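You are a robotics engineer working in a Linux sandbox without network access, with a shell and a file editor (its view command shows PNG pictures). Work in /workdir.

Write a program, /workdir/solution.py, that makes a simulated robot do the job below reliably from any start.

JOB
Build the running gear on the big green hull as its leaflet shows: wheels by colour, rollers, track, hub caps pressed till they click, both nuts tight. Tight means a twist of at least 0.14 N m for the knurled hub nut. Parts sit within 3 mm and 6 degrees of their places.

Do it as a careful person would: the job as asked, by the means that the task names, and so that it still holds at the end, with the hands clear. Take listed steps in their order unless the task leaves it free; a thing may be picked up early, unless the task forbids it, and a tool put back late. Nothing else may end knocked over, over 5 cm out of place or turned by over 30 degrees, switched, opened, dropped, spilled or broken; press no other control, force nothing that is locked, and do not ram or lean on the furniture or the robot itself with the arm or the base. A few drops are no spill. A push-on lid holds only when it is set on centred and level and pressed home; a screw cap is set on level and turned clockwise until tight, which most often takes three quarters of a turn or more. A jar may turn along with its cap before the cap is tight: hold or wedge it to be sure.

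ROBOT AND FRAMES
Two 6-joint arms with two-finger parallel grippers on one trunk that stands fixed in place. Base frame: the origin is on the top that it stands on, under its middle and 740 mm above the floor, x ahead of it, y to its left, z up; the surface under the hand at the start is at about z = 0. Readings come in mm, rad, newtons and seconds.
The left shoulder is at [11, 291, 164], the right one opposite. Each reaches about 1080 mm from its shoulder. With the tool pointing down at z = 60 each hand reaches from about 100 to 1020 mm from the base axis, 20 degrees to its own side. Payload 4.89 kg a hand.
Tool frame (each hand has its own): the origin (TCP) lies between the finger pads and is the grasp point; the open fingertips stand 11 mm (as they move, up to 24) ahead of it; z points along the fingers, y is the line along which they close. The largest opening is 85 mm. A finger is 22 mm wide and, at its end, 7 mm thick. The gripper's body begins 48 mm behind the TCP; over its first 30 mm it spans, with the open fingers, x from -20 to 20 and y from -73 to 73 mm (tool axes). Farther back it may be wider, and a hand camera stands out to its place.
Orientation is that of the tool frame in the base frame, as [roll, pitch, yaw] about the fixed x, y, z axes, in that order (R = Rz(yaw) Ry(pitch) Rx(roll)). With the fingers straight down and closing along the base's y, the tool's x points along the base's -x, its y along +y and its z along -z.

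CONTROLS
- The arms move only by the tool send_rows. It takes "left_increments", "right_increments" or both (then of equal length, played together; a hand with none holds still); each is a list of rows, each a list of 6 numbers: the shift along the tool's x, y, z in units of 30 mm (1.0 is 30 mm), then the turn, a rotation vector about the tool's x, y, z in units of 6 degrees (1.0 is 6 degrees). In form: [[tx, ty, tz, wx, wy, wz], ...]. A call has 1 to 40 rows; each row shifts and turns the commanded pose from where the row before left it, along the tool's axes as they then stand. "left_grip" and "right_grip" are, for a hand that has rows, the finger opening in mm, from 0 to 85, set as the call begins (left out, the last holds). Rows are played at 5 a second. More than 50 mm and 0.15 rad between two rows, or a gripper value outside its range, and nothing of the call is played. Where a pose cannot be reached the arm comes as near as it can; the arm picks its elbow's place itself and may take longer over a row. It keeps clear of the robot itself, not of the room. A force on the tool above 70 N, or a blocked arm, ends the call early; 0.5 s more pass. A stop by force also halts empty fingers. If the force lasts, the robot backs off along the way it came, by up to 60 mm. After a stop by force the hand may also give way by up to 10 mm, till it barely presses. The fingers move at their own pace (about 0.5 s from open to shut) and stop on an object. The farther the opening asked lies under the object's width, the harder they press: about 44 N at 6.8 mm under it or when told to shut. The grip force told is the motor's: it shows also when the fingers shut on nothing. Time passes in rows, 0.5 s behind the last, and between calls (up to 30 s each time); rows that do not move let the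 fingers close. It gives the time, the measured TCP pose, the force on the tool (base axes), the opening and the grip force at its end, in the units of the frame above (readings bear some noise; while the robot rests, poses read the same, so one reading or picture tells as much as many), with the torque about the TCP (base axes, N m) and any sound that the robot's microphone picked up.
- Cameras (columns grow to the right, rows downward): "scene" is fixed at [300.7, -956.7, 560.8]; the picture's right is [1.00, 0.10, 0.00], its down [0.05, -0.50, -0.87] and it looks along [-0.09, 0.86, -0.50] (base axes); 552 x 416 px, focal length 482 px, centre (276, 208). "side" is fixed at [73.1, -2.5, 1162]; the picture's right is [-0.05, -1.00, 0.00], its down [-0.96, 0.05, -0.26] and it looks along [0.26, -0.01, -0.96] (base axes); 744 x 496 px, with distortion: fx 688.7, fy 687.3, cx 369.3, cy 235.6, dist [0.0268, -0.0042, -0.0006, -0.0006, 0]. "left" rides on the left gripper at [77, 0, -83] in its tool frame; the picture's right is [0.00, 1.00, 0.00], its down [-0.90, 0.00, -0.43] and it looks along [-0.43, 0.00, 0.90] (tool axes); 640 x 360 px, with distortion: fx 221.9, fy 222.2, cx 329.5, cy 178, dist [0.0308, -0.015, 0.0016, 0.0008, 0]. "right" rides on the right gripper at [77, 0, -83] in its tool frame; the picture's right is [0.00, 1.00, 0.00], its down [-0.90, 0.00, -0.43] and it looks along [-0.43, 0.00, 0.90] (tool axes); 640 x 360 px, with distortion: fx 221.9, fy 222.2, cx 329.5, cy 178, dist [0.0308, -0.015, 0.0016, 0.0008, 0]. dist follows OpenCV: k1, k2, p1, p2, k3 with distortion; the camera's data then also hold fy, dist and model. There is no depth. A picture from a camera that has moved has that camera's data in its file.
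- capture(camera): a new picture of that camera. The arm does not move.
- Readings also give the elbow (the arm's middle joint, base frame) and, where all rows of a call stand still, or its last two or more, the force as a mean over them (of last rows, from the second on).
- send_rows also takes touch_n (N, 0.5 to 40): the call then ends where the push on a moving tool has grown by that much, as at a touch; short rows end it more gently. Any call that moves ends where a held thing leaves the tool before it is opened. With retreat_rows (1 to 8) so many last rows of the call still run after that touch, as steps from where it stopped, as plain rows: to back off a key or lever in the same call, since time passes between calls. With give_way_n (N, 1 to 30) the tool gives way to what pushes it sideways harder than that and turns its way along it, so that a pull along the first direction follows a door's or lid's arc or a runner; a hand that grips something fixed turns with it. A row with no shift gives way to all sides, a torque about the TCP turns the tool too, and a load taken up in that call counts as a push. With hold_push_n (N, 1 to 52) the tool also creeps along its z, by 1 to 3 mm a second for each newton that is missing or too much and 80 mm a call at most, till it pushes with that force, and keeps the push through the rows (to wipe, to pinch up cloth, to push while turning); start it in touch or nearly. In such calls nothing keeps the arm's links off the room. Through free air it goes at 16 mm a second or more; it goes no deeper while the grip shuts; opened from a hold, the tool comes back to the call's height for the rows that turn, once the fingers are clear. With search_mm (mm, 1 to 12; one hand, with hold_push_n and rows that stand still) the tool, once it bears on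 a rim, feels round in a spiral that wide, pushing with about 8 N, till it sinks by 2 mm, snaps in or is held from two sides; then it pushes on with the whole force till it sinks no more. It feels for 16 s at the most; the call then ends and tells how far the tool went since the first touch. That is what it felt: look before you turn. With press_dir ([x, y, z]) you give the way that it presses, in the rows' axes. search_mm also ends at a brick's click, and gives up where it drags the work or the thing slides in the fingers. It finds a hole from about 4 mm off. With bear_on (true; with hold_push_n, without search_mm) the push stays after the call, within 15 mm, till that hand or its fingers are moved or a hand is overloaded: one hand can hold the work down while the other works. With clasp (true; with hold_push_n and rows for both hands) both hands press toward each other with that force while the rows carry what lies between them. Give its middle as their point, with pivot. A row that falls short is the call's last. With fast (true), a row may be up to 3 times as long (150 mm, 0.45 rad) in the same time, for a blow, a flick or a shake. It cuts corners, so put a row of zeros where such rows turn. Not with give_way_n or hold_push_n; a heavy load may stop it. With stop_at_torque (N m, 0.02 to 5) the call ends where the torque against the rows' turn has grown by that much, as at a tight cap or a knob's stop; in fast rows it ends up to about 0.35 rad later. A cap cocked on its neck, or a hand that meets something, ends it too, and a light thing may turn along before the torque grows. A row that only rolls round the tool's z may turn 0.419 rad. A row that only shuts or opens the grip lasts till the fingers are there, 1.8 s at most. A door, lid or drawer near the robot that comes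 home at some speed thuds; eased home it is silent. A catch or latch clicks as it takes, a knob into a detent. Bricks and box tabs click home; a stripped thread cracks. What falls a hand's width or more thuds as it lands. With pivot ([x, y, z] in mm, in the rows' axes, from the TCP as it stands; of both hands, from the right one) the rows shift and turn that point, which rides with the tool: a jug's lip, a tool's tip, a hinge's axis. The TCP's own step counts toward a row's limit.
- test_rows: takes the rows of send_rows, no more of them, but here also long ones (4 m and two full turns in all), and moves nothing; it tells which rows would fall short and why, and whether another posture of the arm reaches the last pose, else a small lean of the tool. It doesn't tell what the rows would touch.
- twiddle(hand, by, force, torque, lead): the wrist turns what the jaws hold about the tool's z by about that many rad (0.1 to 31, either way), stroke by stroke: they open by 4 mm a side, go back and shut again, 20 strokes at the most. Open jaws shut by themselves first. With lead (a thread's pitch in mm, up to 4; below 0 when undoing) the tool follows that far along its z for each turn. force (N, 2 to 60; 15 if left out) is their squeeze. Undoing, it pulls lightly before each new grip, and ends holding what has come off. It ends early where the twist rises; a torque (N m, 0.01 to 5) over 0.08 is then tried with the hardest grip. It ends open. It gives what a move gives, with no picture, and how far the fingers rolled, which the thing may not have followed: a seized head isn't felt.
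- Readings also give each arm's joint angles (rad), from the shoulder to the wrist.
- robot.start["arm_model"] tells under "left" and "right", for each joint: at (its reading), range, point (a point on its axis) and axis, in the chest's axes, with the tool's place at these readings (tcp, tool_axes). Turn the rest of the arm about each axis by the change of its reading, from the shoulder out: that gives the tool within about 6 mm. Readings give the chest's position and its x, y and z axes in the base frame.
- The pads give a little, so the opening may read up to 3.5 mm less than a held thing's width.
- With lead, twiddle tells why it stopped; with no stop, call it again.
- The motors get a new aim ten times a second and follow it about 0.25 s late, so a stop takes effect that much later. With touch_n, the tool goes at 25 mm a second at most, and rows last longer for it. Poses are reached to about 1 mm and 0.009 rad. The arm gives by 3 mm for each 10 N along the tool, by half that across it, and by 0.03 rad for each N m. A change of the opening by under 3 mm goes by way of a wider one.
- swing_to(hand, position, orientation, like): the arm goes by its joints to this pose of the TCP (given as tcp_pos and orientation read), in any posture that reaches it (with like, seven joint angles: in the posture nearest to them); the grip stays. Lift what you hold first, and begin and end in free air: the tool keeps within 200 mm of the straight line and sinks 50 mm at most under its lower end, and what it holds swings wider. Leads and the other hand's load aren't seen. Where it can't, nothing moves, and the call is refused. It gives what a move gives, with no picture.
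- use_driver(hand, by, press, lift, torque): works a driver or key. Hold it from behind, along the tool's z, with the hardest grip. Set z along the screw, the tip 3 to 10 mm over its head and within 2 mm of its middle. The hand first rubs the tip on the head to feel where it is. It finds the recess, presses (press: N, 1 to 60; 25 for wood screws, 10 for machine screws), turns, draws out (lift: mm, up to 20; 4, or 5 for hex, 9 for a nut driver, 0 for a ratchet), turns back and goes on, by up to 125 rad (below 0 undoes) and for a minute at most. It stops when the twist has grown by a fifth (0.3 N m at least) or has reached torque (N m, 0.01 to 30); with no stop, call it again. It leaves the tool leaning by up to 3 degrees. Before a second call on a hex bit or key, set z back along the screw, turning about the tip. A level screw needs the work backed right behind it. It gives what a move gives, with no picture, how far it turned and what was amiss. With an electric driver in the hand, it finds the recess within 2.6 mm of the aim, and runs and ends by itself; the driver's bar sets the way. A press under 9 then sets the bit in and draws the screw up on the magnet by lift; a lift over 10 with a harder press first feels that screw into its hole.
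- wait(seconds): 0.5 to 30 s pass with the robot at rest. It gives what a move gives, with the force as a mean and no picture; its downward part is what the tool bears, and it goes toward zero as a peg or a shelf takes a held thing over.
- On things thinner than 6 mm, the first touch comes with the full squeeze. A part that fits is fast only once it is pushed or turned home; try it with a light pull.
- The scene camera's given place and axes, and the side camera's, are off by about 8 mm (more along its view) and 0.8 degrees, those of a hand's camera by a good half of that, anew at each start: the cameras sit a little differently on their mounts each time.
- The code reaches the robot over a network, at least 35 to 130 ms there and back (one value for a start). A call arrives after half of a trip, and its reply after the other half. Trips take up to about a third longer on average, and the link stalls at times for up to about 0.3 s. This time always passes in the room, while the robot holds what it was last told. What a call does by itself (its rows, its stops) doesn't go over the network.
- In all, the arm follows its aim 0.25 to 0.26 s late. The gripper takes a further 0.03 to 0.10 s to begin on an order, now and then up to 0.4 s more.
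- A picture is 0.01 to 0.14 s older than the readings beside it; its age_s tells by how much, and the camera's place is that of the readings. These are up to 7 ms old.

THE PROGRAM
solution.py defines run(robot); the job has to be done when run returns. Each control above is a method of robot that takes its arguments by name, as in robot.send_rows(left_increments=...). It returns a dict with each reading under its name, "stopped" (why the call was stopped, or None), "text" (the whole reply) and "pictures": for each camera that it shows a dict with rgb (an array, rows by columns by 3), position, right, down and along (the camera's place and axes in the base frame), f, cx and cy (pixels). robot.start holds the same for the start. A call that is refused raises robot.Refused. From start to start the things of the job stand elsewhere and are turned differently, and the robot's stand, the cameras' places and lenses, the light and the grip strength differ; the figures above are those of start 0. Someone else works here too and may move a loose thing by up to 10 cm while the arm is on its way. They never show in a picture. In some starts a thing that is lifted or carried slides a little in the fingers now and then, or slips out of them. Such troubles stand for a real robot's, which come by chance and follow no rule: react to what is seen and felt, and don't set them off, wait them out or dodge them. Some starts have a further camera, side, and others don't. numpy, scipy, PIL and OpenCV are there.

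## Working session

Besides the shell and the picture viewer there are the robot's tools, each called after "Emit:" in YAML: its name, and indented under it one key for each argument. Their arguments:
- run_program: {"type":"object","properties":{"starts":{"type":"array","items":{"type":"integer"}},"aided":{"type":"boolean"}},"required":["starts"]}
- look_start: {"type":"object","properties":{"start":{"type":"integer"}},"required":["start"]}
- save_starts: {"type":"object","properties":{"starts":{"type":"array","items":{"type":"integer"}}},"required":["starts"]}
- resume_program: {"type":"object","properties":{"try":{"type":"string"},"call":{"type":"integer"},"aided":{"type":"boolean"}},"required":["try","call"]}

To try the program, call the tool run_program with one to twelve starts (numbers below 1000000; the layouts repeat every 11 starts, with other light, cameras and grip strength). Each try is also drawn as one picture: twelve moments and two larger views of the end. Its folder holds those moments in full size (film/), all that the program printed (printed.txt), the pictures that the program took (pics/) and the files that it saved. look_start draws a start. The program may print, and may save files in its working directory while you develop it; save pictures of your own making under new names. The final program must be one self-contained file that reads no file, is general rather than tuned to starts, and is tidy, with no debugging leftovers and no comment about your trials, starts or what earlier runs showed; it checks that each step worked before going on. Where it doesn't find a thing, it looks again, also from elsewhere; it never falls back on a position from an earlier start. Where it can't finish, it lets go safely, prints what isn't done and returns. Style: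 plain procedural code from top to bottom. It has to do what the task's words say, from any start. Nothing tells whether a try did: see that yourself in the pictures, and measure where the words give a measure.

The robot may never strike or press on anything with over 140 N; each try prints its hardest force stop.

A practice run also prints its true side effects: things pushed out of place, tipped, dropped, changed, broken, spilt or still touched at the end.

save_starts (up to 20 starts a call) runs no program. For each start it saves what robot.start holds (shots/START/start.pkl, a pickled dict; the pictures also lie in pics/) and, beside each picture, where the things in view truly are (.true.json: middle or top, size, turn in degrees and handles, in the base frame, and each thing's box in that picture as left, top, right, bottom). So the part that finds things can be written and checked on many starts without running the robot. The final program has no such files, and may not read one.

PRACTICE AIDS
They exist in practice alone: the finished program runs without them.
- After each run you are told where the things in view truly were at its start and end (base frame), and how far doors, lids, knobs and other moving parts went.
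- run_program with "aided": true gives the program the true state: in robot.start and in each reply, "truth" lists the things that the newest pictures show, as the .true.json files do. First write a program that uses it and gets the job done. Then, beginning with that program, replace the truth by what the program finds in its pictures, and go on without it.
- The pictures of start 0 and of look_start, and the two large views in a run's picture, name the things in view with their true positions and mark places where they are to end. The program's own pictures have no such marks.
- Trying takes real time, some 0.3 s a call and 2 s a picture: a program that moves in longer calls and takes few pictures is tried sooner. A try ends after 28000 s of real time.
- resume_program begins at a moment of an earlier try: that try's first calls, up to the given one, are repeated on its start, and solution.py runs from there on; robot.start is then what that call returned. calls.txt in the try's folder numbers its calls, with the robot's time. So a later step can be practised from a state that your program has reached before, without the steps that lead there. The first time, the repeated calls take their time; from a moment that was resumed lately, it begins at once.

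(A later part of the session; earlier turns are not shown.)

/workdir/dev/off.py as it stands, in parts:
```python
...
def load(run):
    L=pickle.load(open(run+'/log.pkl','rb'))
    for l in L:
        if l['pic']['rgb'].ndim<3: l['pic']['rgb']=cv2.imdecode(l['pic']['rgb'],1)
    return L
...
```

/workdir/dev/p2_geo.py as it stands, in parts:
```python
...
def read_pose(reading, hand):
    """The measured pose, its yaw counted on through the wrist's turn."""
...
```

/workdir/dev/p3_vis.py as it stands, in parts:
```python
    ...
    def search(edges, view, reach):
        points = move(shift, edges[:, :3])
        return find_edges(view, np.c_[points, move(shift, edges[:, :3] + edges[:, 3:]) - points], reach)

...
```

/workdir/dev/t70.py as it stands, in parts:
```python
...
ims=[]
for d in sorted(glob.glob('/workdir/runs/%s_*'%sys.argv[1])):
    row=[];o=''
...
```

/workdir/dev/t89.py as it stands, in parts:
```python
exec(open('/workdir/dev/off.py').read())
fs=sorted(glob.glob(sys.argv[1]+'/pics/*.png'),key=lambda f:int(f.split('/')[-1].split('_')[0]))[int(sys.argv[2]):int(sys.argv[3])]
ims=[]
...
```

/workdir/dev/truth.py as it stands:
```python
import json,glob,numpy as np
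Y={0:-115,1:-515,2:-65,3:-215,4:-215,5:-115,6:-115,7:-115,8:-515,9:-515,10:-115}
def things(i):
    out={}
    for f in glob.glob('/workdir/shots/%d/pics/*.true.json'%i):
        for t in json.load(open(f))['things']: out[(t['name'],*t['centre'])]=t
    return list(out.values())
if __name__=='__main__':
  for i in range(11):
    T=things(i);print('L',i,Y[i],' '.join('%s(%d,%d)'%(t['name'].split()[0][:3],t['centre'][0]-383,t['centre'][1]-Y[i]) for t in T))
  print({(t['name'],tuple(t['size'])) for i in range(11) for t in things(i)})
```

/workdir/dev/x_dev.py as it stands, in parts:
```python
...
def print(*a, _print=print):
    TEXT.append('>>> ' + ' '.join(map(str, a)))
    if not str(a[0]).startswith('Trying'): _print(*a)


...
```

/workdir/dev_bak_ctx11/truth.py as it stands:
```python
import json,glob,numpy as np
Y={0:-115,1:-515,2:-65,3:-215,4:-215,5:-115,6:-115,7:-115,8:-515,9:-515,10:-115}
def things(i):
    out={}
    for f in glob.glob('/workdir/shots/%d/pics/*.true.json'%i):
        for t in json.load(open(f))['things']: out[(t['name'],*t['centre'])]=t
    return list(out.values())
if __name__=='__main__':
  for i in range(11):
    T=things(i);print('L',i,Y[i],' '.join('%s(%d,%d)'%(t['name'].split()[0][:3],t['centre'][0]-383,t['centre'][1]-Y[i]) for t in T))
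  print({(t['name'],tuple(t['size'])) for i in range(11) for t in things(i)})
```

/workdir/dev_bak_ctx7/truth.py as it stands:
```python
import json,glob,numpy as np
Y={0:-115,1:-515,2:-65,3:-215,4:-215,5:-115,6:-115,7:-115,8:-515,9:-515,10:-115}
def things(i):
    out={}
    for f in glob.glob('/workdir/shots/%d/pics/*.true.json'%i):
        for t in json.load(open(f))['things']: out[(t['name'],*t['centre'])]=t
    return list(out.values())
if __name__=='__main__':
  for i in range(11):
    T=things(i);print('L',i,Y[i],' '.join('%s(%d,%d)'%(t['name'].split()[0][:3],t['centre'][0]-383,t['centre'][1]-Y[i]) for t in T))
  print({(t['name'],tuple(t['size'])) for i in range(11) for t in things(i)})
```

View /tmp/a.png

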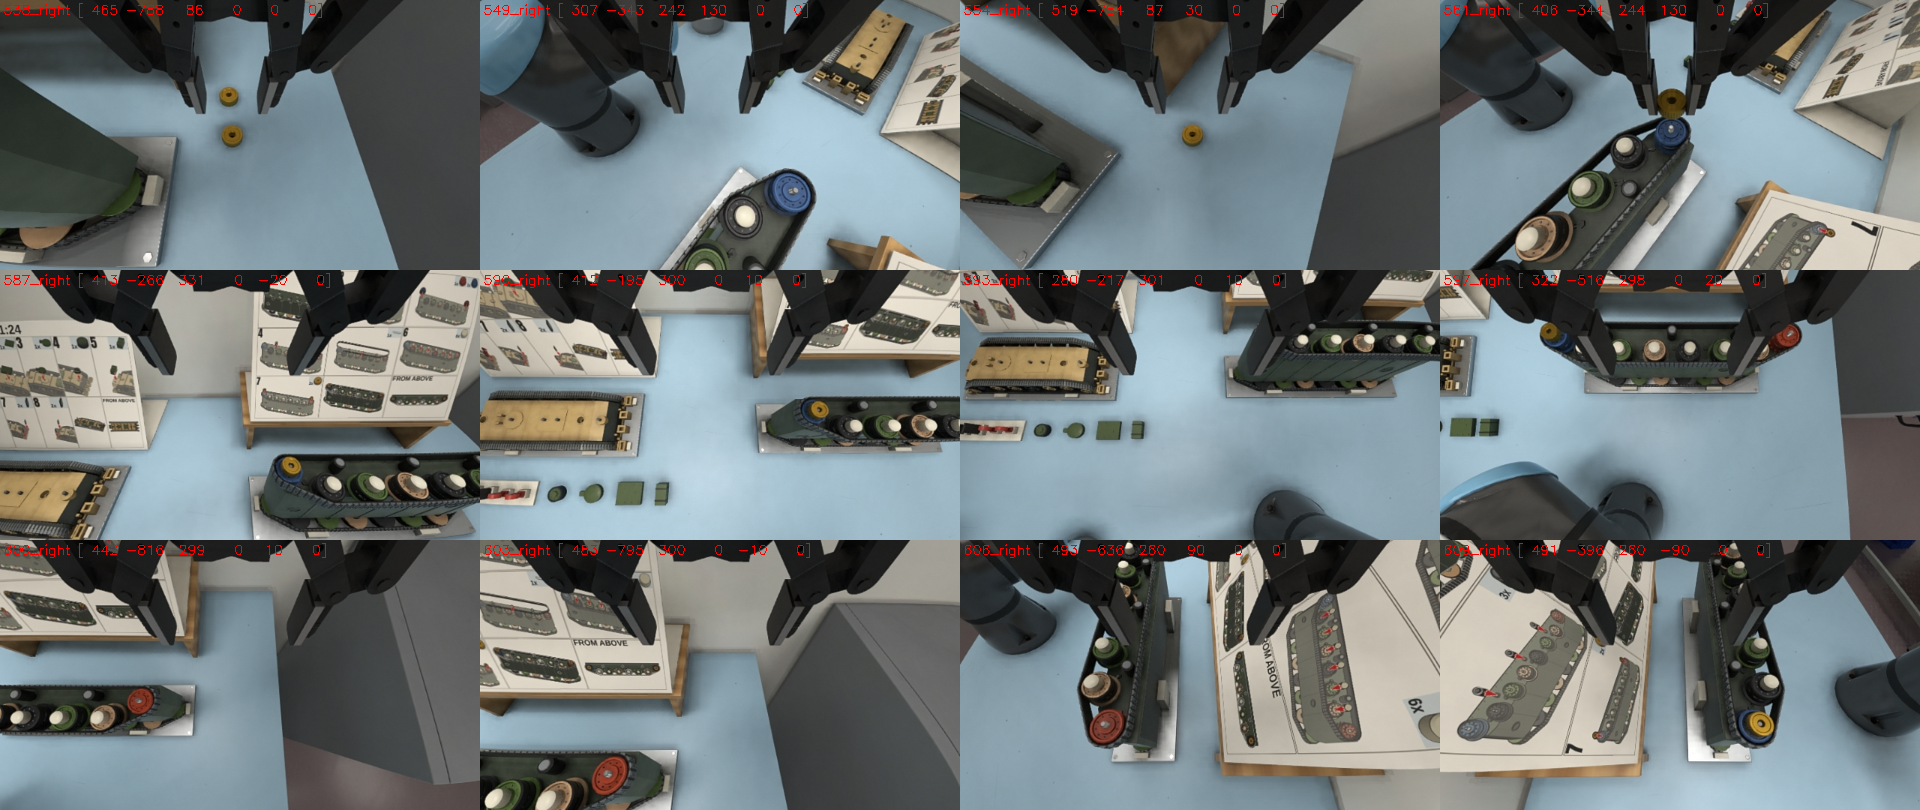

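```bash
cd /workdir; cat > dev/t96.py <<'E'
exec(open('/workdir/dev/off.py').read()); np.set_printoptions(precision=0)
import re
for d in sorted(glob.glob('/workdir/runs/0[12]*')):
    try: calls=pickle.load(open(d+'/calls.pkl','rb')) or []; T=open(d+'/log.txt',errors='ignore').read().split('\n')
    except Exception: continue
    for i,(n,name,k,r) in enumerate(calls):
        if r.get('stopped') and 'held thing' in r['stopped']:
            h='left' if 'left_increments' in k else 'right'
            num=lambda l:int(l.split()[0][1:]) if re.match(r'c\d+ ',l) else -1
            kind=[l for l in T if ' shut ' in l and num(l)<=n][-1:]; kind=kind and re.search(r'kind=(\S+)',kind[0]).group(1)
            after=[re.search(r'at=(\[.*?\]).*tilt=(\d+)',l).groups() for l in T if ' plan ' in l and num(l)>n and 'kind=%s'%kind in l]
            print(d[14:],n,kind,'at',read_pose(r,h)[:3],r.get('heard'),[a for a in after if a[1]!='0'][:1])
E
python3 dev/t96.py; grep -l slipped runs/02[16]*/printed.txt | while read f; do echo $f $(grep slipped $f | cut -c19-30) $(tail -1 $f); done; grep -L 'is built' runs/02[016]*/printed.txt | xargs tail -n 4
```

```text
runs/021_start59/printed.txt idler slippe Not fitted: roller, track, cap, cap, cap, cap, cap, cap, nut, nut.
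runs/021_start65/printed.txt track slippe The running gear is built.
runs/026_start69/printed.txt nut slipped The running gear is built.
runs/026_start70/printed.txt cap slipped The running gear is built.
runs/026_start72/printed.txt nut slipped The running gear is built.
runs/026_start78/printed.txt cap slipped The running gear is built.
==> runs/021_start59/printed.txt <==
Trying again: no roller was found.
Trying again: no roller was found.
Stopped: the roller could not be fitted.
Not fitted: roller, track, cap, cap, cap, cap, cap, cap, nut, nut.

==> runs/026_start75/printed.txt <==
Trying again: the hand did not get to a dark wheel.
Trying again: the hand did not get to a dark wheel.
Stopped: the dark wheel could not be fitted.
Not fitted: dark wheel, green wheel, tan wheel, idler, drive wheel, roller, roller, roller, track, cap, cap, cap, cap, cap, cap, nut, nut.Traceback (most recent call last):
  File "/workdir/dev/t96.py", line 10, in <module>
    kind=[l for l in T if ' shut ' in l and num(l)<=n][-1:]; kind=kind and re.search(r'kind=(\S+)',kind[0]).group(1)
                                                                           ^^^^^^^^^^^^^^^^^^^^^^^^^^^^^^^^^^^^^^
AttributeError: 'NoneType' object has no attribute 'group'
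```

```bash
cd /workdir; sed -i "s/kind=kind and re.search(r'kind=(\\\\S+)',kind\[0\]).group(1)/kind=kind and kind[0].split()[3][:5]/; s/and 'kind=%s'%kind in l\]/and 'kind=%s'%kind in l and 'tilt=' in l]/" dev/t96.py; python3 dev/t96.py; head -5 runs/021_start59/printed.txt
```

```text
010_start3 237 idler at [554.  84.  90.] None []
012_start18 483 track at [ 280. -114.   91.] None []
013_start22 514 nut at [400.  57. 230.] thud, thud []
013_start23 171 green at [ 378. -364.  281.] thud []
013_start30 513 nut at [ 405. -341.  231.] None []
017_start35 125 tan at [456. 356.  90.] None []
017_start35 628 nut at [ 353. -340.  190.] thud []
017_start35 954 nut at [ 283. -246.   87.] None []
017_start36 516 nut at [ 285. -571.   69.] None []
017_start37 228 idler at [622.  77. 282.] None []
017_start38 354 track at [ 322. -104.  236.] thud []
017_start42 508 nut at [ 291. -362.  226.] thud []
017_start42 521 nut at [ 520. -783.  128.] None []
022_start10 209 rolle at [ 255. -126.   64.] None [('[ 164.9 -177.5]', '90')]
022_start10 497 cap at [ 307. -401.  250.] thud []
Trying again: the idler slipped out of the fingers.
Trying again: the roller did not stay on its place.
Trying again: no roller was found.
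Trying again: no roller was found.
Trying again: no roller was found.
```

```bash
cd /workdir; cmp solution.py final_v3.py
```

```text
(no output)
```

Emit:
run_program:
  starts: [81,82,83,84,85,86,87,88,89,90,91,92]

```text
start 81: the program ran to its end; ended at 1069 s after 594 calls; force stops 0; side effects: none; picture: runs/031_start81/film.png
truly, at the start (base frame, mm): road wheel middle [334.0, 166.0, 10.0], turned -85.0 degrees; road wheel middle [242.0, 67.0, 10.0], turned -119.0 degrees; road wheel middle [472.0, 131.0, 10.0], turned 86.0 degrees; road wheel middle [431.0, 56.0, 10.0], turned 9.0 degrees; road wheel middle [334.0, 47.0, 10.0], turned 140.0 degrees; road wheel middle [171.0, 117.0, 10.0], turned -90.0 degrees; idler wheel middle [636.0, 89.0, 10.0], turned -11.0 degrees; toothed drive wheel middle [575.0, 177.0, 10.0], turned 29.0 degrees; return roller middle [516.0, -379.0, 10.0], turned -88.0 degrees; return roller middle [390.0, -538.0, 10.0], turned -84.0 degrees; return roller middle [385.0, -491.0, 10.0], turned 8.0 degrees; moulded track middle [262.0, -200.0, 9.0], turned -98.0 degrees; hub cap middle [310.0, -501.0, 6.0], turned -112.0 degrees; hub cap middle [165.0, -390.0, 6.0], turned 151.0 degrees; hub cap middle [120.0, -534.0, 6.0], turned 63.0 degrees; hub cap middle [277.0, -458.0, 6.0], turned -124.0 degrees
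truly, at the end (base frame, mm): road wheel middle [383.0, -88.0, 162.0], turned -65.0 degrees; road wheel middle [383.0, -139.0, 162.0], turned -79.0 degrees; road wheel middle [382.0, -343.0, 162.0], turned 135.0 degrees; road wheel middle [383.0, -241.0, 162.0], turned 59.0 degrees; road wheel middle [383.0, -292.0, 162.0], turned 100.0 degrees; road wheel middle [383.0, -190.0, 162.0], turned -140.0 degrees; idler wheel middle [405.0, -42.0, 162.0], turned 29.0 degrees; toothed drive wheel middle [404.0, -389.0, 162.0], turned 29.0 degrees; return roller middle [413.0, -317.0, 162.0], turned -148.0 degrees; return roller middle [414.0, -114.0, 162.0], turned -54.0 degrees; return roller middle [413.0, -216.0, 162.0], turned 9.0 degrees; moulded track middle [393.0, -216.0, 163.0], turned -90.0 degrees; hub cap middle [383.0, -88.0, 178.0], turned -102.0 degrees; hub cap middle [382.0, -344.0, 178.0], turned -129.0 degrees; hub cap middle [382.0, -292.0, 178.0], turned 113.0 degrees; hub cap middle [382.0, -190.0, 178.0], turned -104.0 degrees
The running gear is built.

start 82: the program ran to its end; ended at 1138 s after 614 calls; force stops 0; side effects: none; picture: runs/031_start82/film.png
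truly, at the start (base frame, mm): road wheel middle [317.0, 239.0, 10.0], turned 42.0 degrees; road wheel middle [194.0, 151.0, 10.0], turned -58.0 degrees; road wheel middle [455.0, 290.0, 10.0], turned -102.0 degrees; road wheel middle [500.0, 142.0, 10.0], turned 178.0 degrees; road wheel middle [447.0, 204.0, 10.0], turned -104.0 degrees; road wheel middle [272.0, 159.0, 10.0], turned 66.0 degrees; idler wheel middle [648.0, 159.0, 10.0], turned 34.0 degrees; toothed drive wheel middle [545.0, 269.0, 10.0], turned 180.0 degrees; return roller middle [454.0, -383.0, 10.0], turned -157.0 degrees; return roller middle [503.0, -316.0, 10.0], turned -57.0 degrees; return roller middle [466.0, -434.0, 10.0], turned 31.0 degrees; moulded track middle [207.0, -87.0, 9.0], turned -110.0 degrees; hub cap middle [270.0, -343.0, 6.0], turned -155.0 degrees; hub cap middle [407.0, -444.0, 6.0], turned -128.0 degrees; hub cap middle [188.0, -376.0, 6.0], turned 62.0 degrees; hub cap middle [311.0, -352.0, 6.0], turned 60.0 degrees
truly, at the end (base frame, mm): road wheel middle [383.0, -141.0, 162.0], turned 42.0 degrees; road wheel middle [382.0, -193.0, 162.0], turned -107.0 degrees; road wheel middle [383.0, -90.0, 162.0], turned -142.0 degrees; road wheel middle [383.0, 12.0, 162.0], turned -152.0 degrees; road wheel middle [382.0, -39.0, 162.0], turned -53.0 degrees; road wheel middle [383.0, -244.0, 162.0], turned 117.0 degrees; idler wheel middle [404.0, 57.0, 162.0], turned 55.0 degrees; toothed drive wheel middle [404.0, -289.0, 162.0], turned 170.0 degrees; return roller middle [414.0, -116.0, 162.0], turned -157.0 degrees; return roller middle [413.0, -218.0, 162.0], turned -17.0 degrees; return roller middle [414.0, -14.0, 162.0], turned 61.0 degrees; moulded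 track middle [394.0, -117.0, 163.0], turned -90.0 degrees; hub cap middle [382.0, -141.0, 178.0], turned -135.0 degrees; hub cap middle [382.0, 12.0, 178.0], turned -118.0 degrees; hub cap middle [382.0, -192.0, 178.0], turned 62.0 degrees; hub cap middle [382.0, -90.0, 178.0], turned 80.0 degrees
Trying again: the fingers did not close on the idler.
The running gear is built.

start 83: the program ran to its end; ended at 1045 s after 599 calls; force stops 0; side effects: none; picture: runs/031_start83/film.png
truly, at the start (base frame, mm): road wheel middle [333.0, 226.0, 10.0], turned -97.0 degrees; road wheel middle [110.0, 72.0, 10.0], turned -10.0 degrees; road wheel middle [341.0, 329.0, 10.0], turned -83.0 degrees; road wheel middle [456.0, 179.0, 10.0], turned -7.0 degrees; road wheel middle [290.0, 159.0, 10.0], turned -81.0 degrees; road wheel middle [221.0, 218.0, 10.0], turned -112.0 degrees; idler wheel middle [594.0, 165.0, 10.0], turned -93.0 degrees; toothed drive wheel middle [451.0, 278.0, 10.0], turned 96.0 degrees; return roller middle [496.0, -319.0, 10.0], turned 0.0 degrees; return roller middle [442.0, -369.0, 10.0], turned -86.0 degrees; return roller middle [453.0, -478.0, 10.0], turned -36.0 degrees; moulded track middle [273.0, -90.0, 9.0], turned -90.0 degrees; hub cap middle [170.0, -256.0, 6.0], turned -2.0 degrees; hub cap middle [264.0, -332.0, 6.0], turned -174.0 degrees; hub cap middle [248.0, -397.0, 6.0], turned -172.0 degrees; hub cap middle [226.0, -313.0, 6.0], turned 41.0 degrees
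truly, at the end (base frame, mm): road wheel middle [383.0, -140.0, 162.0], turned -48.0 degrees; road wheel middle [383.0, -192.0, 162.0], turned -70.0 degrees; road wheel middle [383.0, -89.0, 162.0], turned 146.0 degrees; road wheel middle [383.0, 13.0, 162.0], turned 13.0 degrees; road wheel middle [383.0, -38.0, 162.0], turned -32.0 degrees; road wheel middle [382.0, -243.0, 162.0], turned -62.0 degrees; idler wheel middle [406.0, 58.0, 162.0], turned -13.0 degrees; toothed drive wheel middle [404.0, -288.0, 162.0], turned 78.0 degrees; return roller middle [413.0, -217.0, 162.0], turned -71.0 degrees; return roller middle [414.0, -115.0, 162.0], turned -156.0 degrees; return roller middle [414.0, -13.0, 162.0], turned -36.0 degrees; moulded track middle [394.0, -115.0, 163.0], turned -90.0 degrees; hub cap middle [383.0, -192.0, 178.0], turned -33.0 degrees; hub cap middle [383.0, -89.0, 178.0], turned -154.0 degrees; hub cap middle [382.0, -243.0, 178.0], turned -152.0 degrees; hub cap middle [383.0, -141.0, 178.0], turned 41.0 degrees
The running gear is built.

start 84: the program ran to its end; ended at 1049 s after 555 calls; force stops 0; side effects: none; picture: runs/031_start84/film.png
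truly, at the start (base frame, mm): road wheel middle [356.0, 316.0, 10.0], turned -175.0 degrees; road wheel middle [216.0, 155.0, 10.0], turned -74.0 degrees; road wheel middle [405.0, 230.0, 10.0], turned -87.0 degrees; road wheel middle [514.0, 49.0, 10.0], turned -175.0 degrees; road wheel middle [325.0, 177.0, 10.0], turned 105.0 degrees; road wheel middle [127.0, 210.0, 10.0], turned -127.0 degrees; idler wheel middle [490.0, 163.0, 10.0], turned -66.0 degrees; toothed drive wheel middle [589.0, 198.0, 10.0], turned -69.0 degrees; return roller middle [392.0, -356.0, 10.0], turned 33.0 degrees; return roller middle [378.0, -442.0, 10.0], turned -131.0 degrees; return roller middle [480.0, -424.0, 10.0], turned -62.0 degrees; moulded track middle [280.0, -114.0, 9.0], turned -92.0 degrees; hub cap middle [206.0, -292.0, 6.0], turned -64.0 degrees; hub cap middle [250.0, -437.0, 6.0], turned -126.0 degrees; hub cap middle [177.0, -434.0, 6.0], turned -167.0 degrees; hub cap middle [261.0, -369.0, 6.0], turned 63.0 degrees
truly, at the end (base frame, mm): road wheel middle [384.0, 13.0, 162.0], turned 174.0 degrees; road wheel middle [383.0, -191.0, 162.0], turned -124.0 degrees; road wheel middle [383.0, -89.0, 162.0], turned -135.0 degrees; road wheel middle [383.0, -140.0, 162.0], turned 142.0 degrees; road wheel middle [383.0, -38.0, 162.0], turned 154.0 degrees; road wheel middle [382.0, -243.0, 162.0], turned -38.0 degrees; idler wheel middle [406.0, 59.0, 162.0], turned -46.0 degrees; toothed drive wheel middle [404.0, -288.0, 162.0], turned -169.0 degrees; return roller middle [413.0, -217.0, 162.0], turned -37.0 degrees; return roller middle [415.0, -13.0, 162.0], turned -132.0 degrees; return roller middle [414.0, -115.0, 162.0], turned -80.0 degrees;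 moulded track middle [394.0, -114.0, 163.0], turned -90.0 degrees; hub cap middle [383.0, -192.0, 178.0], turned -84.0 degrees; hub cap middle [383.0, -89.0, 178.0], turned -147.0 degrees; hub cap middle [382.0, -243.0, 178.0], turned -57.0 degrees; hub cap middle [383.0, -140.0, 178.0], turned 53.0 degrees
Trying again: the fingers did not close on the green wheel.
The running gear is built.

start 85: the program ran to its end; ended at 975 s after 521 calls; force stops 0; side effects: none; picture: runs/031_start85/film.png
truly, at the start (base frame, mm): road wheel middle [343.0, -170.0, 10.0], turned -99.0 degrees; road wheel middle [190.0, -289.0, 10.0], turned -76.0 degrees; road wheel middle [417.0, -146.0, 10.0], turned -115.0 degrees; road wheel middle [434.0, -225.0, 10.0], turned -102.0 degrees; road wheel middle [300.0, -233.0, 10.0], turned -87.0 degrees; road wheel middle [225.0, -163.0, 10.0], turned 20.0 degrees; idler wheel middle [561.0, -201.0, 10.0], turned -78.0 degrees; toothed drive wheel middle [485.0, -73.0, 10.0], turned 65.0 degrees; return roller middle [467.0, -809.0, 10.0], turned -56.0 degrees; return roller middle [285.0, -774.0, 10.0], turned 167.0 degrees; return roller middle [491.0, -873.0, 10.0], turned 27.0 degrees; moulded track middle [273.0, -477.0, 9.0], turned -91.0 degrees; hub cap middle [126.0, -779.0, 6.0], turned 50.0 degrees; hub cap middle [195.0, -847.0, 6.0], turned 156.0 degrees; hub cap middle [265.0, -857.0, 6.0], turned -122.0 degrees; hub cap middle [283.0, -736.0, 6.0], turned 140.0 degrees
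truly, at the end (base frame, mm): road wheel middle [383.0, -387.0, 162.0], turned -79.0 degrees; road wheel middle [383.0, -591.0, 162.0], turned -156.0 degrees; road wheel middle [383.0, -642.0, 162.0], turned -66.0 degrees; road wheel middle [383.0, -540.0, 162.0], turned -51.0 degrees; road wheel middle [383.0, -438.0, 162.0], turned -56.0 degrees; road wheel middle [383.0, -489.0, 162.0], turned 89.0 degrees; idler wheel middle [405.0, -341.0, 162.0], turned -58.0 degrees; toothed drive wheel middle [404.0, -688.0, 162.0], turned 86.0 degrees; return roller middle [414.0, -413.0, 162.0], turned -56.0 degrees; return roller middle [413.0, -616.0, 162.0], turned -133.0 degrees; return roller middle [414.0, -514.0, 162.0], turned 27.0 degrees; moulded track middle [393.0, -515.0, 163.0], turned -90.0 degrees; hub cap middle [383.0, -489.0, 178.0], turned 70.0 degrees; hub cap middle [383.0, -591.0, 178.0], turned 176.0 degrees; hub cap middle [383.0, -642.0, 178.0], turned -101.0 degrees; hub cap middle [383.0, -386.0, 178.0], turned 140.0 degrees
The running gear is built.

start 86: the program ran to its end; ended at 1058 s after 594 calls; force stops 0; side effects: none; picture: runs/031_start86/film.png
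truly, at the start (base frame, mm): road wheel middle [336.0, -140.0, 10.0], turned 16.0 degrees; road wheel middle [268.0, -223.0, 10.0], turned -109.0 degrees; road wheel middle [470.0, -93.0, 10.0], turned 40.0 degrees; road wheel middle [504.0, -232.0, 10.0], turned -105.0 degrees; road wheel middle [353.0, -252.0, 10.0], turned -1.0 degrees; road wheel middle [128.0, -181.0, 10.0], turned 34.0 degrees; idler wheel middle [678.0, -252.0, 10.0], turned -51.0 degrees; toothed drive wheel middle [573.0, -176.0, 10.0], turned -74.0 degrees; return roller middle [295.0, -740.0, 10.0], turned 135.0 degrees; return roller middle [396.0, -790.0, 10.0], turned -100.0 degrees; return roller middle [448.0, -864.0, 10.0], turned 138.0 degrees; moulded track middle [231.0, -496.0, 9.0], turned -94.0 degrees; hub cap middle [148.0, -715.0, 6.0], turned 65.0 degrees; hub cap middle [238.0, -813.0, 6.0], turned -54.0 degrees; hub cap middle [105.0, -843.0, 6.0], turned 95.0 degrees; hub cap middle [314.0, -624.0, 6.0], turned 41.0 degrees
truly, at the end (base frame, mm): road wheel middle [383.0, -540.0, 162.0], turned 67.0 degrees; road wheel middle [383.0, -438.0, 162.0], turned -60.0 degrees; road wheel middle [383.0, -489.0, 162.0], turned -14.0 degrees; road wheel middle [383.0, -387.0, 162.0], turned -85.0 degrees; road wheel middle [382.0, -591.0, 162.0], turned -41.0 degrees; road wheel middle [382.0, -643.0, 162.0], turned 82.0 degrees; idler wheel middle [406.0, -342.0, 162.0], turned 22.0 degrees; toothed drive wheel middle [404.0, -688.0, 162.0], turned -92.0 degrees; return roller middle [414.0, -413.0, 162.0], turned 134.0 degrees; return roller middle [413.0, -617.0, 162.0], turned -100.0 degrees; return roller middle [414.0, -515.0, 162.0], turned 139.0 degrees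; moulded track middle [393.0, -514.0, 163.0], turned -90.0 degrees; hub cap middle [383.0, -540.0, 178.0], turned 86.0 degrees; hub cap middle [383.0, -438.0, 178.0], turned -34.0 degrees; hub cap middle [383.0, -592.0, 178.0], turned 111.0 degrees; hub cap middle [383.0, -643.0, 178.0], turned 61.0 degrees
Trying again: the cap slipped out of the fingers.
The running gear is built.

start 87: the program ran to its end; ended at 1127 s after 640 calls; force stops 0; side effects: none; picture: runs/031_start87/film.png
truly, at the start (base frame, mm): road wheel middle [340.0, 254.0, 10.0], turned -104.0 degrees; road wheel middle [64.0, 99.0, 10.0], turned -136.0 degrees; road wheel middle [329.0, 338.0, 10.0], turned -105.0 degrees; road wheel middle [400.0, 164.0, 10.0], turned -77.0 degrees; road wheel middle [227.0, 147.0, 10.0], turned -94.0 degrees; road wheel middle [137.0, 162.0, 10.0], turned -31.0 degrees; idler wheel middle [532.0, 153.0, 10.0], turned -79.0 degrees; toothed drive wheel middle [577.0, 224.0, 10.0], turned 53.0 degrees; return roller middle [510.0, -287.0, 10.0], turned -83.0 degrees; return roller middle [435.0, -429.0, 10.0], turned -87.0 degrees; return roller middle [479.0, -374.0, 10.0], turned 7.0 degrees; moulded track middle [191.0, -190.0, 9.0], turned -98.0 degrees; hub cap middle [294.0, -171.0, 6.0], turned -176.0 degrees; hub cap middle [313.0, -337.0, 6.0], turned 58.0 degrees; hub cap middle [275.0, -415.0, 6.0], turned -108.0 degrees; hub cap middle [318.0, -243.0, 6.0], turned 126.0 degrees
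truly, at the end (base frame, mm): road wheel middle [383.0, 12.0, 162.0], turned -94.0 degrees; road wheel middle [383.0, -192.0, 162.0], turned -66.0 degrees; road wheel middle [383.0, -244.0, 162.0], turned 95.0 degrees; road wheel middle [383.0, -141.0, 162.0], turned -27.0 degrees; road wheel middle [383.0, -39.0, 162.0], turned -54.0 degrees; road wheel middle [383.0, -90.0, 162.0], turned 39.0 degrees; idler wheel middle [405.0, 58.0, 162.0], turned -46.0 degrees; toothed drive wheel middle [404.0, -289.0, 162.0], turned 3.0 degrees; return roller middle [413.0, -218.0, 162.0], turned -154.0 degrees; return roller middle [414.0, -14.0, 162.0], turned -87.0 degrees; return roller middle [414.0, -116.0, 162.0], turned 7.0 degrees; moulded track middle [393.0, -116.0, 163.0], turned -90.0 degrees; hub cap middle [383.0, -90.0, 178.0], turned -127.0 degrees; hub cap middle [383.0, -39.0, 178.0], turned 80.0 degrees; hub cap middle [383.0, -141.0, 178.0], turned -88.0 degrees; hub cap middle [382.0, -244.0, 178.0], turned 146.0 degrees
Trying again: the nut slipped out of the fingers.
The running gear is built.

start 88: the program ran to its end; ended at 341 s after 160 calls; force stops 0; side effects: none; picture: runs/031_start88/film.png
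truly, at the start (base frame, mm): road wheel middle [337.0, 326.0, 10.0], turned -165.0 degrees; road wheel middle [140.0, 126.0, 10.0], turned -51.0 degrees; road wheel middle [432.0, 238.0, 10.0], turned 128.0 degrees; road wheel middle [507.0, 42.0, 10.0], turned 69.0 degrees; road wheel middle [318.0, 162.0, 10.0], turned -13.0 degrees; road wheel middle [165.0, 268.0, 10.0], turned 171.0 degrees; idler wheel middle [445.0, 160.0, 10.0], turned 135.0 degrees; toothed drive wheel middle [591.0, 237.0, 10.0], turned -69.0 degrees; return roller middle [480.0, -253.0, 10.0], turned -127.0 degrees; return roller middle [448.0, -438.0, 10.0], turned 99.0 degrees; return roller middle [433.0, -383.0, 10.0], turned 131.0 degrees; moulded track middle [226.0, -117.0, 9.0], turned -78.0 degrees; hub cap middle [182.0, -340.0, 6.0], turned -177.0 degrees; hub cap middle [231.0, -378.0, 6.0], turned -57.0 degrees; hub cap middle [270.0, -403.0, 6.0], turned -145.0 degrees; hub cap middle [312.0, -361.0, 6.0], turned -91.0 degrees
truly, at the end (base frame, mm): road wheel middle [382.0, 13.0, 162.0], turned 12.0 degrees; road wheel middle [140.0, 126.0, 10.0], turned -51.0 degrees; road wheel middle [383.0, -90.0, 162.0], turned 85.0 degrees; road wheel middle [550.0, -43.0, 10.0], turned 72.0 degrees; road wheel middle [382.0, -38.0, 162.0], turned 38.0 degrees; road wheel middle [165.0, 268.0, 10.0], turned 171.0 degrees; idler wheel middle [445.0, 160.0, 10.0], turned 135.0 degrees; toothed drive wheel middle [591.0, 237.0, 10.0], turned -69.0 degrees; return roller middle [480.0, -253.0, 10.0], turned -127.0 degrees; return roller middle [448.0, -438.0, 10.0], turned 99.0 degrees; return roller middle [433.0, -383.0, 10.0], turned 131.0 degrees; moulded track middle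 [226.0, -117.0, 9.0], turned -78.0 degrees; hub cap middle [182.0, -340.0, 6.0], turned -177.0 degrees; hub cap middle [231.0, -378.0, 6.0], turned -57.0 degrees; hub cap middle [270.0, -403.0, 6.0], turned -145.0 degrees; hub cap middle [312.0, -361.0, 6.0], turned -91.0 degrees
Trying again: the green wheel slipped out of the fingers.
Trying again: there is no room to grip the dark wheel.
Trying again: there is no room to grip the dark wheel.
Trying again: there is no room to grip the dark wheel.
Trying again: there is no room to grip the dark wheel.
Trying again: there is no room to grip the dark wheel.
Trying again: there is no room to grip the dark wheel.
Trying again: there is no room to grip the dark wheel.
Trying again: there is no room to grip the dark wheel.
Trying again: there is no room to grip the dark wheel.
Trying again: there is no room to grip the dark wheel.
Trying again: there is no room to grip the dark wheel.
Trying again: there is no room to grip the dark wheel.
Stopped: the dark wheel could not be fitted.
Not fitted: dark wheel, green wheel, tan wheel, idler, drive wheel, roller, roller, roller, track, cap, cap, cap, cap, cap, cap, nut, nut.

start 89: the program ran to its end; ended at 1023 s after 554 calls; force stops 0; side effects: none; picture: runs/031_start89/film.png
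truly, at the start (base frame, mm): road wheel middle [174.0, -258.0, 10.0], turned -92.0 degrees; road wheel middle [149.0, -183.0, 10.0], turned 165.0 degrees; road wheel middle [290.0, -205.0, 10.0], turned -90.0 degrees; road wheel middle [417.0, -253.0, 10.0], turned -98.0 degrees; road wheel middle [353.0, -265.0, 10.0], turned -92.0 degrees; road wheel middle [151.0, -93.0, 10.0], turned 59.0 degrees; idler wheel middle [547.0, -252.0, 10.0], turned 2.0 degrees; toothed drive wheel middle [423.0, -100.0, 10.0], turned -159.0 degrees; return roller middle [304.0, -746.0, 10.0], turned -95.0 degrees; return roller middle [405.0, -804.0, 10.0], turned -21.0 degrees; return roller middle [362.0, -763.0, 10.0], turned -28.0 degrees; moulded track middle [240.0, -513.0, 9.0], turned -91.0 degrees; hub cap middle [155.0, -633.0, 6.0], turned -171.0 degrees; hub cap middle [96.0, -771.0, 6.0], turned -124.0 degrees; hub cap middle [150.0, -726.0, 6.0], turned 95.0 degrees; hub cap middle [278.0, -810.0, 6.0], turned 69.0 degrees
truly, at the end (base frame, mm): road wheel middle [383.0, -541.0, 162.0], turned -92.0 degrees; road wheel middle [383.0, -592.0, 162.0], turned 115.0 degrees; road wheel middle [383.0, -490.0, 162.0], turned -140.0 degrees; road wheel middle [383.0, -387.0, 162.0], turned -38.0 degrees; road wheel middle [383.0, -439.0, 162.0], turned 9.0 degrees; road wheel middle [383.0, -643.0, 162.0], turned 108.0 degrees; idler wheel middle [405.0, -342.0, 162.0], turned 62.0 degrees; toothed drive wheel middle [405.0, -689.0, 162.0], turned -178.0 degrees; return roller middle [414.0, -414.0, 162.0], turned -96.0 degrees; return roller middle [414.0, -617.0, 162.0], turned -21.0 degrees; return roller middle [414.0, -515.0, 162.0], turned 41.0 degrees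; moulded track middle [394.0, -514.0, 163.0], turned -90.0 degrees; hub cap middle [383.0, -643.0, 178.0], turned -150.0 degrees; hub cap middle [383.0, -592.0, 178.0], turned -102.0 degrees; hub cap middle [383.0, -439.0, 178.0], turned 117.0 degrees; hub cap middle [383.0, -541.0, 178.0], turned 89.0 degrees
The running gear is built.

start 90: the program ran to its end; ended at 1039 s after 579 calls; force stops 0; side effects: none; picture: runs/031_start90/film.png
truly, at the start (base frame, mm): road wheel middle [337.0, 353.0, 10.0], turned -117.0 degrees; road wheel middle [270.0, 194.0, 10.0], turned -112.0 degrees; road wheel middle [456.0, 357.0, 10.0], turned 38.0 degrees; road wheel middle [432.0, 208.0, 10.0], turned 54.0 degrees; road wheel middle [349.0, 215.0, 10.0], turned -85.0 degrees; road wheel middle [170.0, 207.0, 10.0], turned -77.0 degrees; idler wheel middle [621.0, 209.0, 10.0], turned 142.0 degrees; toothed drive wheel middle [612.0, 280.0, 10.0], turned -71.0 degrees; return roller middle [303.0, -274.0, 10.0], turned -170.0 degrees; return roller middle [495.0, -262.0, 10.0], turned 109.0 degrees; return roller middle [447.0, -414.0, 10.0], turned -164.0 degrees; moulded track middle [207.0, -57.0, 9.0], turned 67.0 degrees; hub cap middle [233.0, -282.0, 6.0], turned 139.0 degrees; hub cap middle [286.0, -365.0, 6.0], turned 23.0 degrees; hub cap middle [191.0, -411.0, 6.0], turned 162.0 degrees; hub cap middle [440.0, -373.0, 6.0], turned -65.0 degrees
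truly, at the end (base frame, mm): road wheel middle [383.0, 62.0, 162.0], turned -56.0 degrees; road wheel middle [383.0, 11.0, 162.0], turned -62.0 degrees; road wheel middle [383.0, -40.0, 162.0], turned -12.0 degrees; road wheel middle [383.0, -91.0, 162.0], turned 104.0 degrees; road wheel middle [383.0, -142.0, 162.0], turned -136.0 degrees; road wheel middle [383.0, -193.0, 162.0], turned -7.0 degrees; idler wheel middle [405.0, 108.0, 162.0], turned -179.0 degrees; toothed drive wheel middle [404.0, -239.0, 162.0], turned -91.0 degrees; return roller middle [414.0, -66.0, 162.0], turned -169.0 degrees; return roller middle [413.0, -168.0, 162.0], turned 89.0 degrees; return roller middle [414.0, 36.0, 162.0], turned -114.0 degrees; moulded track middle [394.0, -66.0, 163.0], turned -90.0 degrees; hub cap middle [383.0, -91.0, 178.0], turned 135.0 degrees; hub cap middle [382.0, -142.0, 178.0], turned 42.0 degrees; hub cap middle [382.0, -194.0, 178.0], turned 172.0 degrees; hub cap middle [383.0, 11.0, 178.0], turned -45.0 degrees
The running gear is built.

start 91: the program ran to its end; ended at 938 s after 501 calls; force stops 0; side effects: none; picture: runs/031_start91/film.png
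truly, at the start (base frame, mm): road wheel middle [484.0, 120.0, 10.0], turned 138.0 degrees; road wheel middle [284.0, -18.0, 10.0], turned 129.0 degrees; road wheel middle [380.0, 125.0, 10.0], turned -103.0 degrees; road wheel middle [428.0, 48.0, 10.0], turned -12.0 degrees; road wheel middle [264.0, 84.0, 10.0], turned -108.0 degrees; road wheel middle [186.0, 133.0, 10.0], turned -162.0 degrees; idler wheel middle [562.0, 77.0, 10.0], turned -130.0 degrees; toothed drive wheel middle [488.0, 202.0, 10.0], turned -131.0 degrees; return roller middle [437.0, -462.0, 10.0], turned -74.0 degrees; return roller middle [385.0, -467.0, 10.0], turned -72.0 degrees; return roller middle [501.0, -597.0, 10.0], turned 71.0 degrees; moulded track middle [175.0, -201.0, 9.0], turned 84.0 degrees; hub cap middle [279.0, -450.0, 6.0], turned 27.0 degrees; hub cap middle [222.0, -431.0, 6.0], turned -14.0 degrees; hub cap middle [370.0, -548.0, 6.0], turned -149.0 degrees; hub cap middle [254.0, -314.0, 6.0], turned 72.0 degrees
truly, at the end (base frame, mm): road wheel middle [383.0, -88.0, 162.0], turned 158.0 degrees; road wheel middle [383.0, -139.0, 162.0], turned 179.0 degrees; road wheel middle [382.0, -343.0, 162.0], turned -53.0 degrees; road wheel middle [382.0, -241.0, 162.0], turned 8.0 degrees; road wheel middle [382.0, -292.0, 162.0], turned -158.0 degrees; road wheel middle [383.0, -190.0, 162.0], turned 148.0 degrees; idler wheel middle [405.0, -42.0, 162.0], turned -80.0 degrees; toothed drive wheel middle [404.0, -389.0, 162.0], turned -150.0 degrees; return roller middle [413.0, -216.0, 162.0], turned -134.0 degrees; return roller middle [413.0, -318.0, 162.0], turned -112.0 degrees; return roller middle [414.0, -114.0, 162.0], turned 71.0 degrees; moulded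 track middle [394.0, -215.0, 163.0], turned -90.0 degrees; hub cap middle [383.0, -292.0, 178.0], turned 47.0 degrees; hub cap middle [383.0, -241.0, 178.0], turned 5.0 degrees; hub cap middle [383.0, -139.0, 178.0], turned -128.0 degrees; hub cap middle [382.0, -344.0, 178.0], turned 92.0 degrees
The running gear is built.

start 92: the program ran to its end; ended at 1052 s after 587 calls; force stops 0; side effects: none; picture: runs/031_start92/film.png
truly, at the start (base frame, mm): road wheel middle [334.0, 166.0, 10.0], turned -85.0 degrees; road wheel middle [242.0, 67.0, 10.0], turned -119.0 degrees; road wheel middle [472.0, 131.0, 10.0], turned 86.0 degrees; road wheel middle [431.0, 56.0, 10.0], turned 9.0 degrees; road wheel middle [334.0, 47.0, 10.0], turned 140.0 degrees; road wheel middle [171.0, 117.0, 10.0], turned -90.0 degrees; idler wheel middle [636.0, 89.0, 10.0], turned -11.0 degrees; toothed drive wheel middle [575.0, 177.0, 10.0], turned 29.0 degrees; return roller middle [516.0, -379.0, 10.0], turned -88.0 degrees; return roller middle [390.0, -538.0, 10.0], turned -84.0 degrees; return roller middle [385.0, -491.0, 10.0], turned 8.0 degrees; moulded track middle [262.0, -200.0, 9.0], turned -98.0 degrees; hub cap middle [310.0, -501.0, 6.0], turned -112.0 degrees; hub cap middle [165.0, -390.0, 6.0], turned 151.0 degrees; hub cap middle [120.0, -534.0, 6.0], turned 63.0 degrees; hub cap middle [277.0, -458.0, 6.0], turned -124.0 degrees
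truly, at the end (base frame, mm): road wheel middle [383.0, -88.0, 162.0], turned -62.0 degrees; road wheel middle [383.0, -139.0, 162.0], turned -69.0 degrees; road wheel middle [382.0, -344.0, 162.0], turned 135.0 degrees; road wheel middle [383.0, -241.0, 162.0], turned 59.0 degrees; road wheel middle [382.0, -292.0, 162.0], turned 89.0 degrees; road wheel middle [383.0, -190.0, 162.0], turned -146.0 degrees; idler wheel middle [405.0, -42.0, 162.0], turned 8.0 degrees; toothed drive wheel middle [404.0, -389.0, 162.0], turned -12.0 degrees; return roller middle [414.0, -318.0, 162.0], turned -136.0 degrees; return roller middle [414.0, -114.0, 162.0], turned -44.0 degrees; return roller middle [414.0, -216.0, 162.0], turned 8.0 degrees; moulded track middle [394.0, -217.0, 163.0], turned -90.0 degrees; hub cap middle [383.0, -88.0, 178.0], turned -114.0 degrees; hub cap middle [382.0, -344.0, 178.0], turned -17.0 degrees; hub cap middle [383.0, -292.0, 178.0], turned 124.0 degrees; hub cap middle [383.0, -241.0, 178.0], turned -104.0 degrees
Trying again: the drive wheel slipped out of the fingers.
The running gear is built.
```

```bash
cd /workdir; ls runs/031_start81/film; python3 -c "
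import cv2,glob
for f in sorted(glob.glob('runs/031_start81/film/*.png'))[-3:]: print(f,cv2.imread(f).shape)"
```

```text
00_0s.png
01_38s.png
02_79s.png
03_119s.png
04_169s.png
05_238s.png
06_307s.png
07_433s.png
08_598s.png
09_743s.png
10_941s.png
11_1069s.png
runs/031_start81/film/09_743s.png (400, 640, 3)
runs/031_start81/film/10_941s.png (400, 640, 3)
runs/031_start81/film/11_1069s.png (400, 640, 3)
```

```bash
cd /workdir; cat > dev/t97.py <<'E'
# t97.py BATCH : hull in the end view of each try
import cv2,glob,sys,numpy as np
T=[]
for d in sorted(glob.glob('/workdir/runs/%s_*'%sys.argv[1]),key=lambda d:int(d.split('start')[1])):
    a=cv2.imread(d+'/film.png')[600:]; b=cv2.imread(sorted(glob.glob(d+'/film/*.png'))[-1])
    m=(a[:,:640,0]>200)&(a[:,:640,2]>200)&(a[:,:640,1]<80); ys,xs=np.nonzero(m)
    c=(float(np.median(xs)),float(np.median(ys))) if len(xs) else (400.,180.)
    t=cv2.resize(cv2.getRectSubPix(b,(120,110),c),None,fx=3.5,fy=3.5,interpolation=2); cv2.putText(t,d.split('start')[1],(4,20),0,.7,(0,0,255),2); T.append(t)
while len(T)%4: T.append(0*T[0])
cv2.imwrite('/tmp/a.png',np.vstack([np.hstack(T[i:i+4]) for i in range(0,len(T),4)]))
T=[]
for d in sorted(glob.glob('/workdir/runs/%s_*'%sys.argv[1]),key=lambda d:int(d.split('start')[1])):
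    f=sorted(glob.glob(d+'/pics/*.png'),key=lambda f:int(f.split('/')[-1].split('_')[0]))
    t=cv2.imread(d+'/film.png')[620:980,640:].copy(); cv2.putText(t,d.split('start')[1],(4,20),0,.7,(0,0,255),2); T.append(t)
while len(T)%3: T.append(0*T[0])
cv2.imwrite('/tmp/b.png',np.vstack([np.hstack(T[i:i+3]) for i in range(0,len(T),3)]))
E
python3 dev/t97.py 031; for d in runs/031_*; do echo -n "$d: "; awk '$4=="twiddle"{printf "%.0f ", $2-p} {p=$2}' $d/calls.txt; echo; done
```

```text
runs/031_start81: 59 64 59 63 
runs/031_start82: 67 63 61 74 
runs/031_start83: 70 53 59 63 
runs/031_start84: 68 53 59 64 
runs/031_start85: 61 64 60 63 
runs/031_start86: 59 64 61 64 
runs/031_start87: 68 54 59 63 
runs/031_start88: 
runs/031_start89: 59 64 60 62 
runs/031_start90: 59 65 59 63 
runs/031_start91: 68 53 61 65 
runs/031_start92: 59 64 59 62 
```

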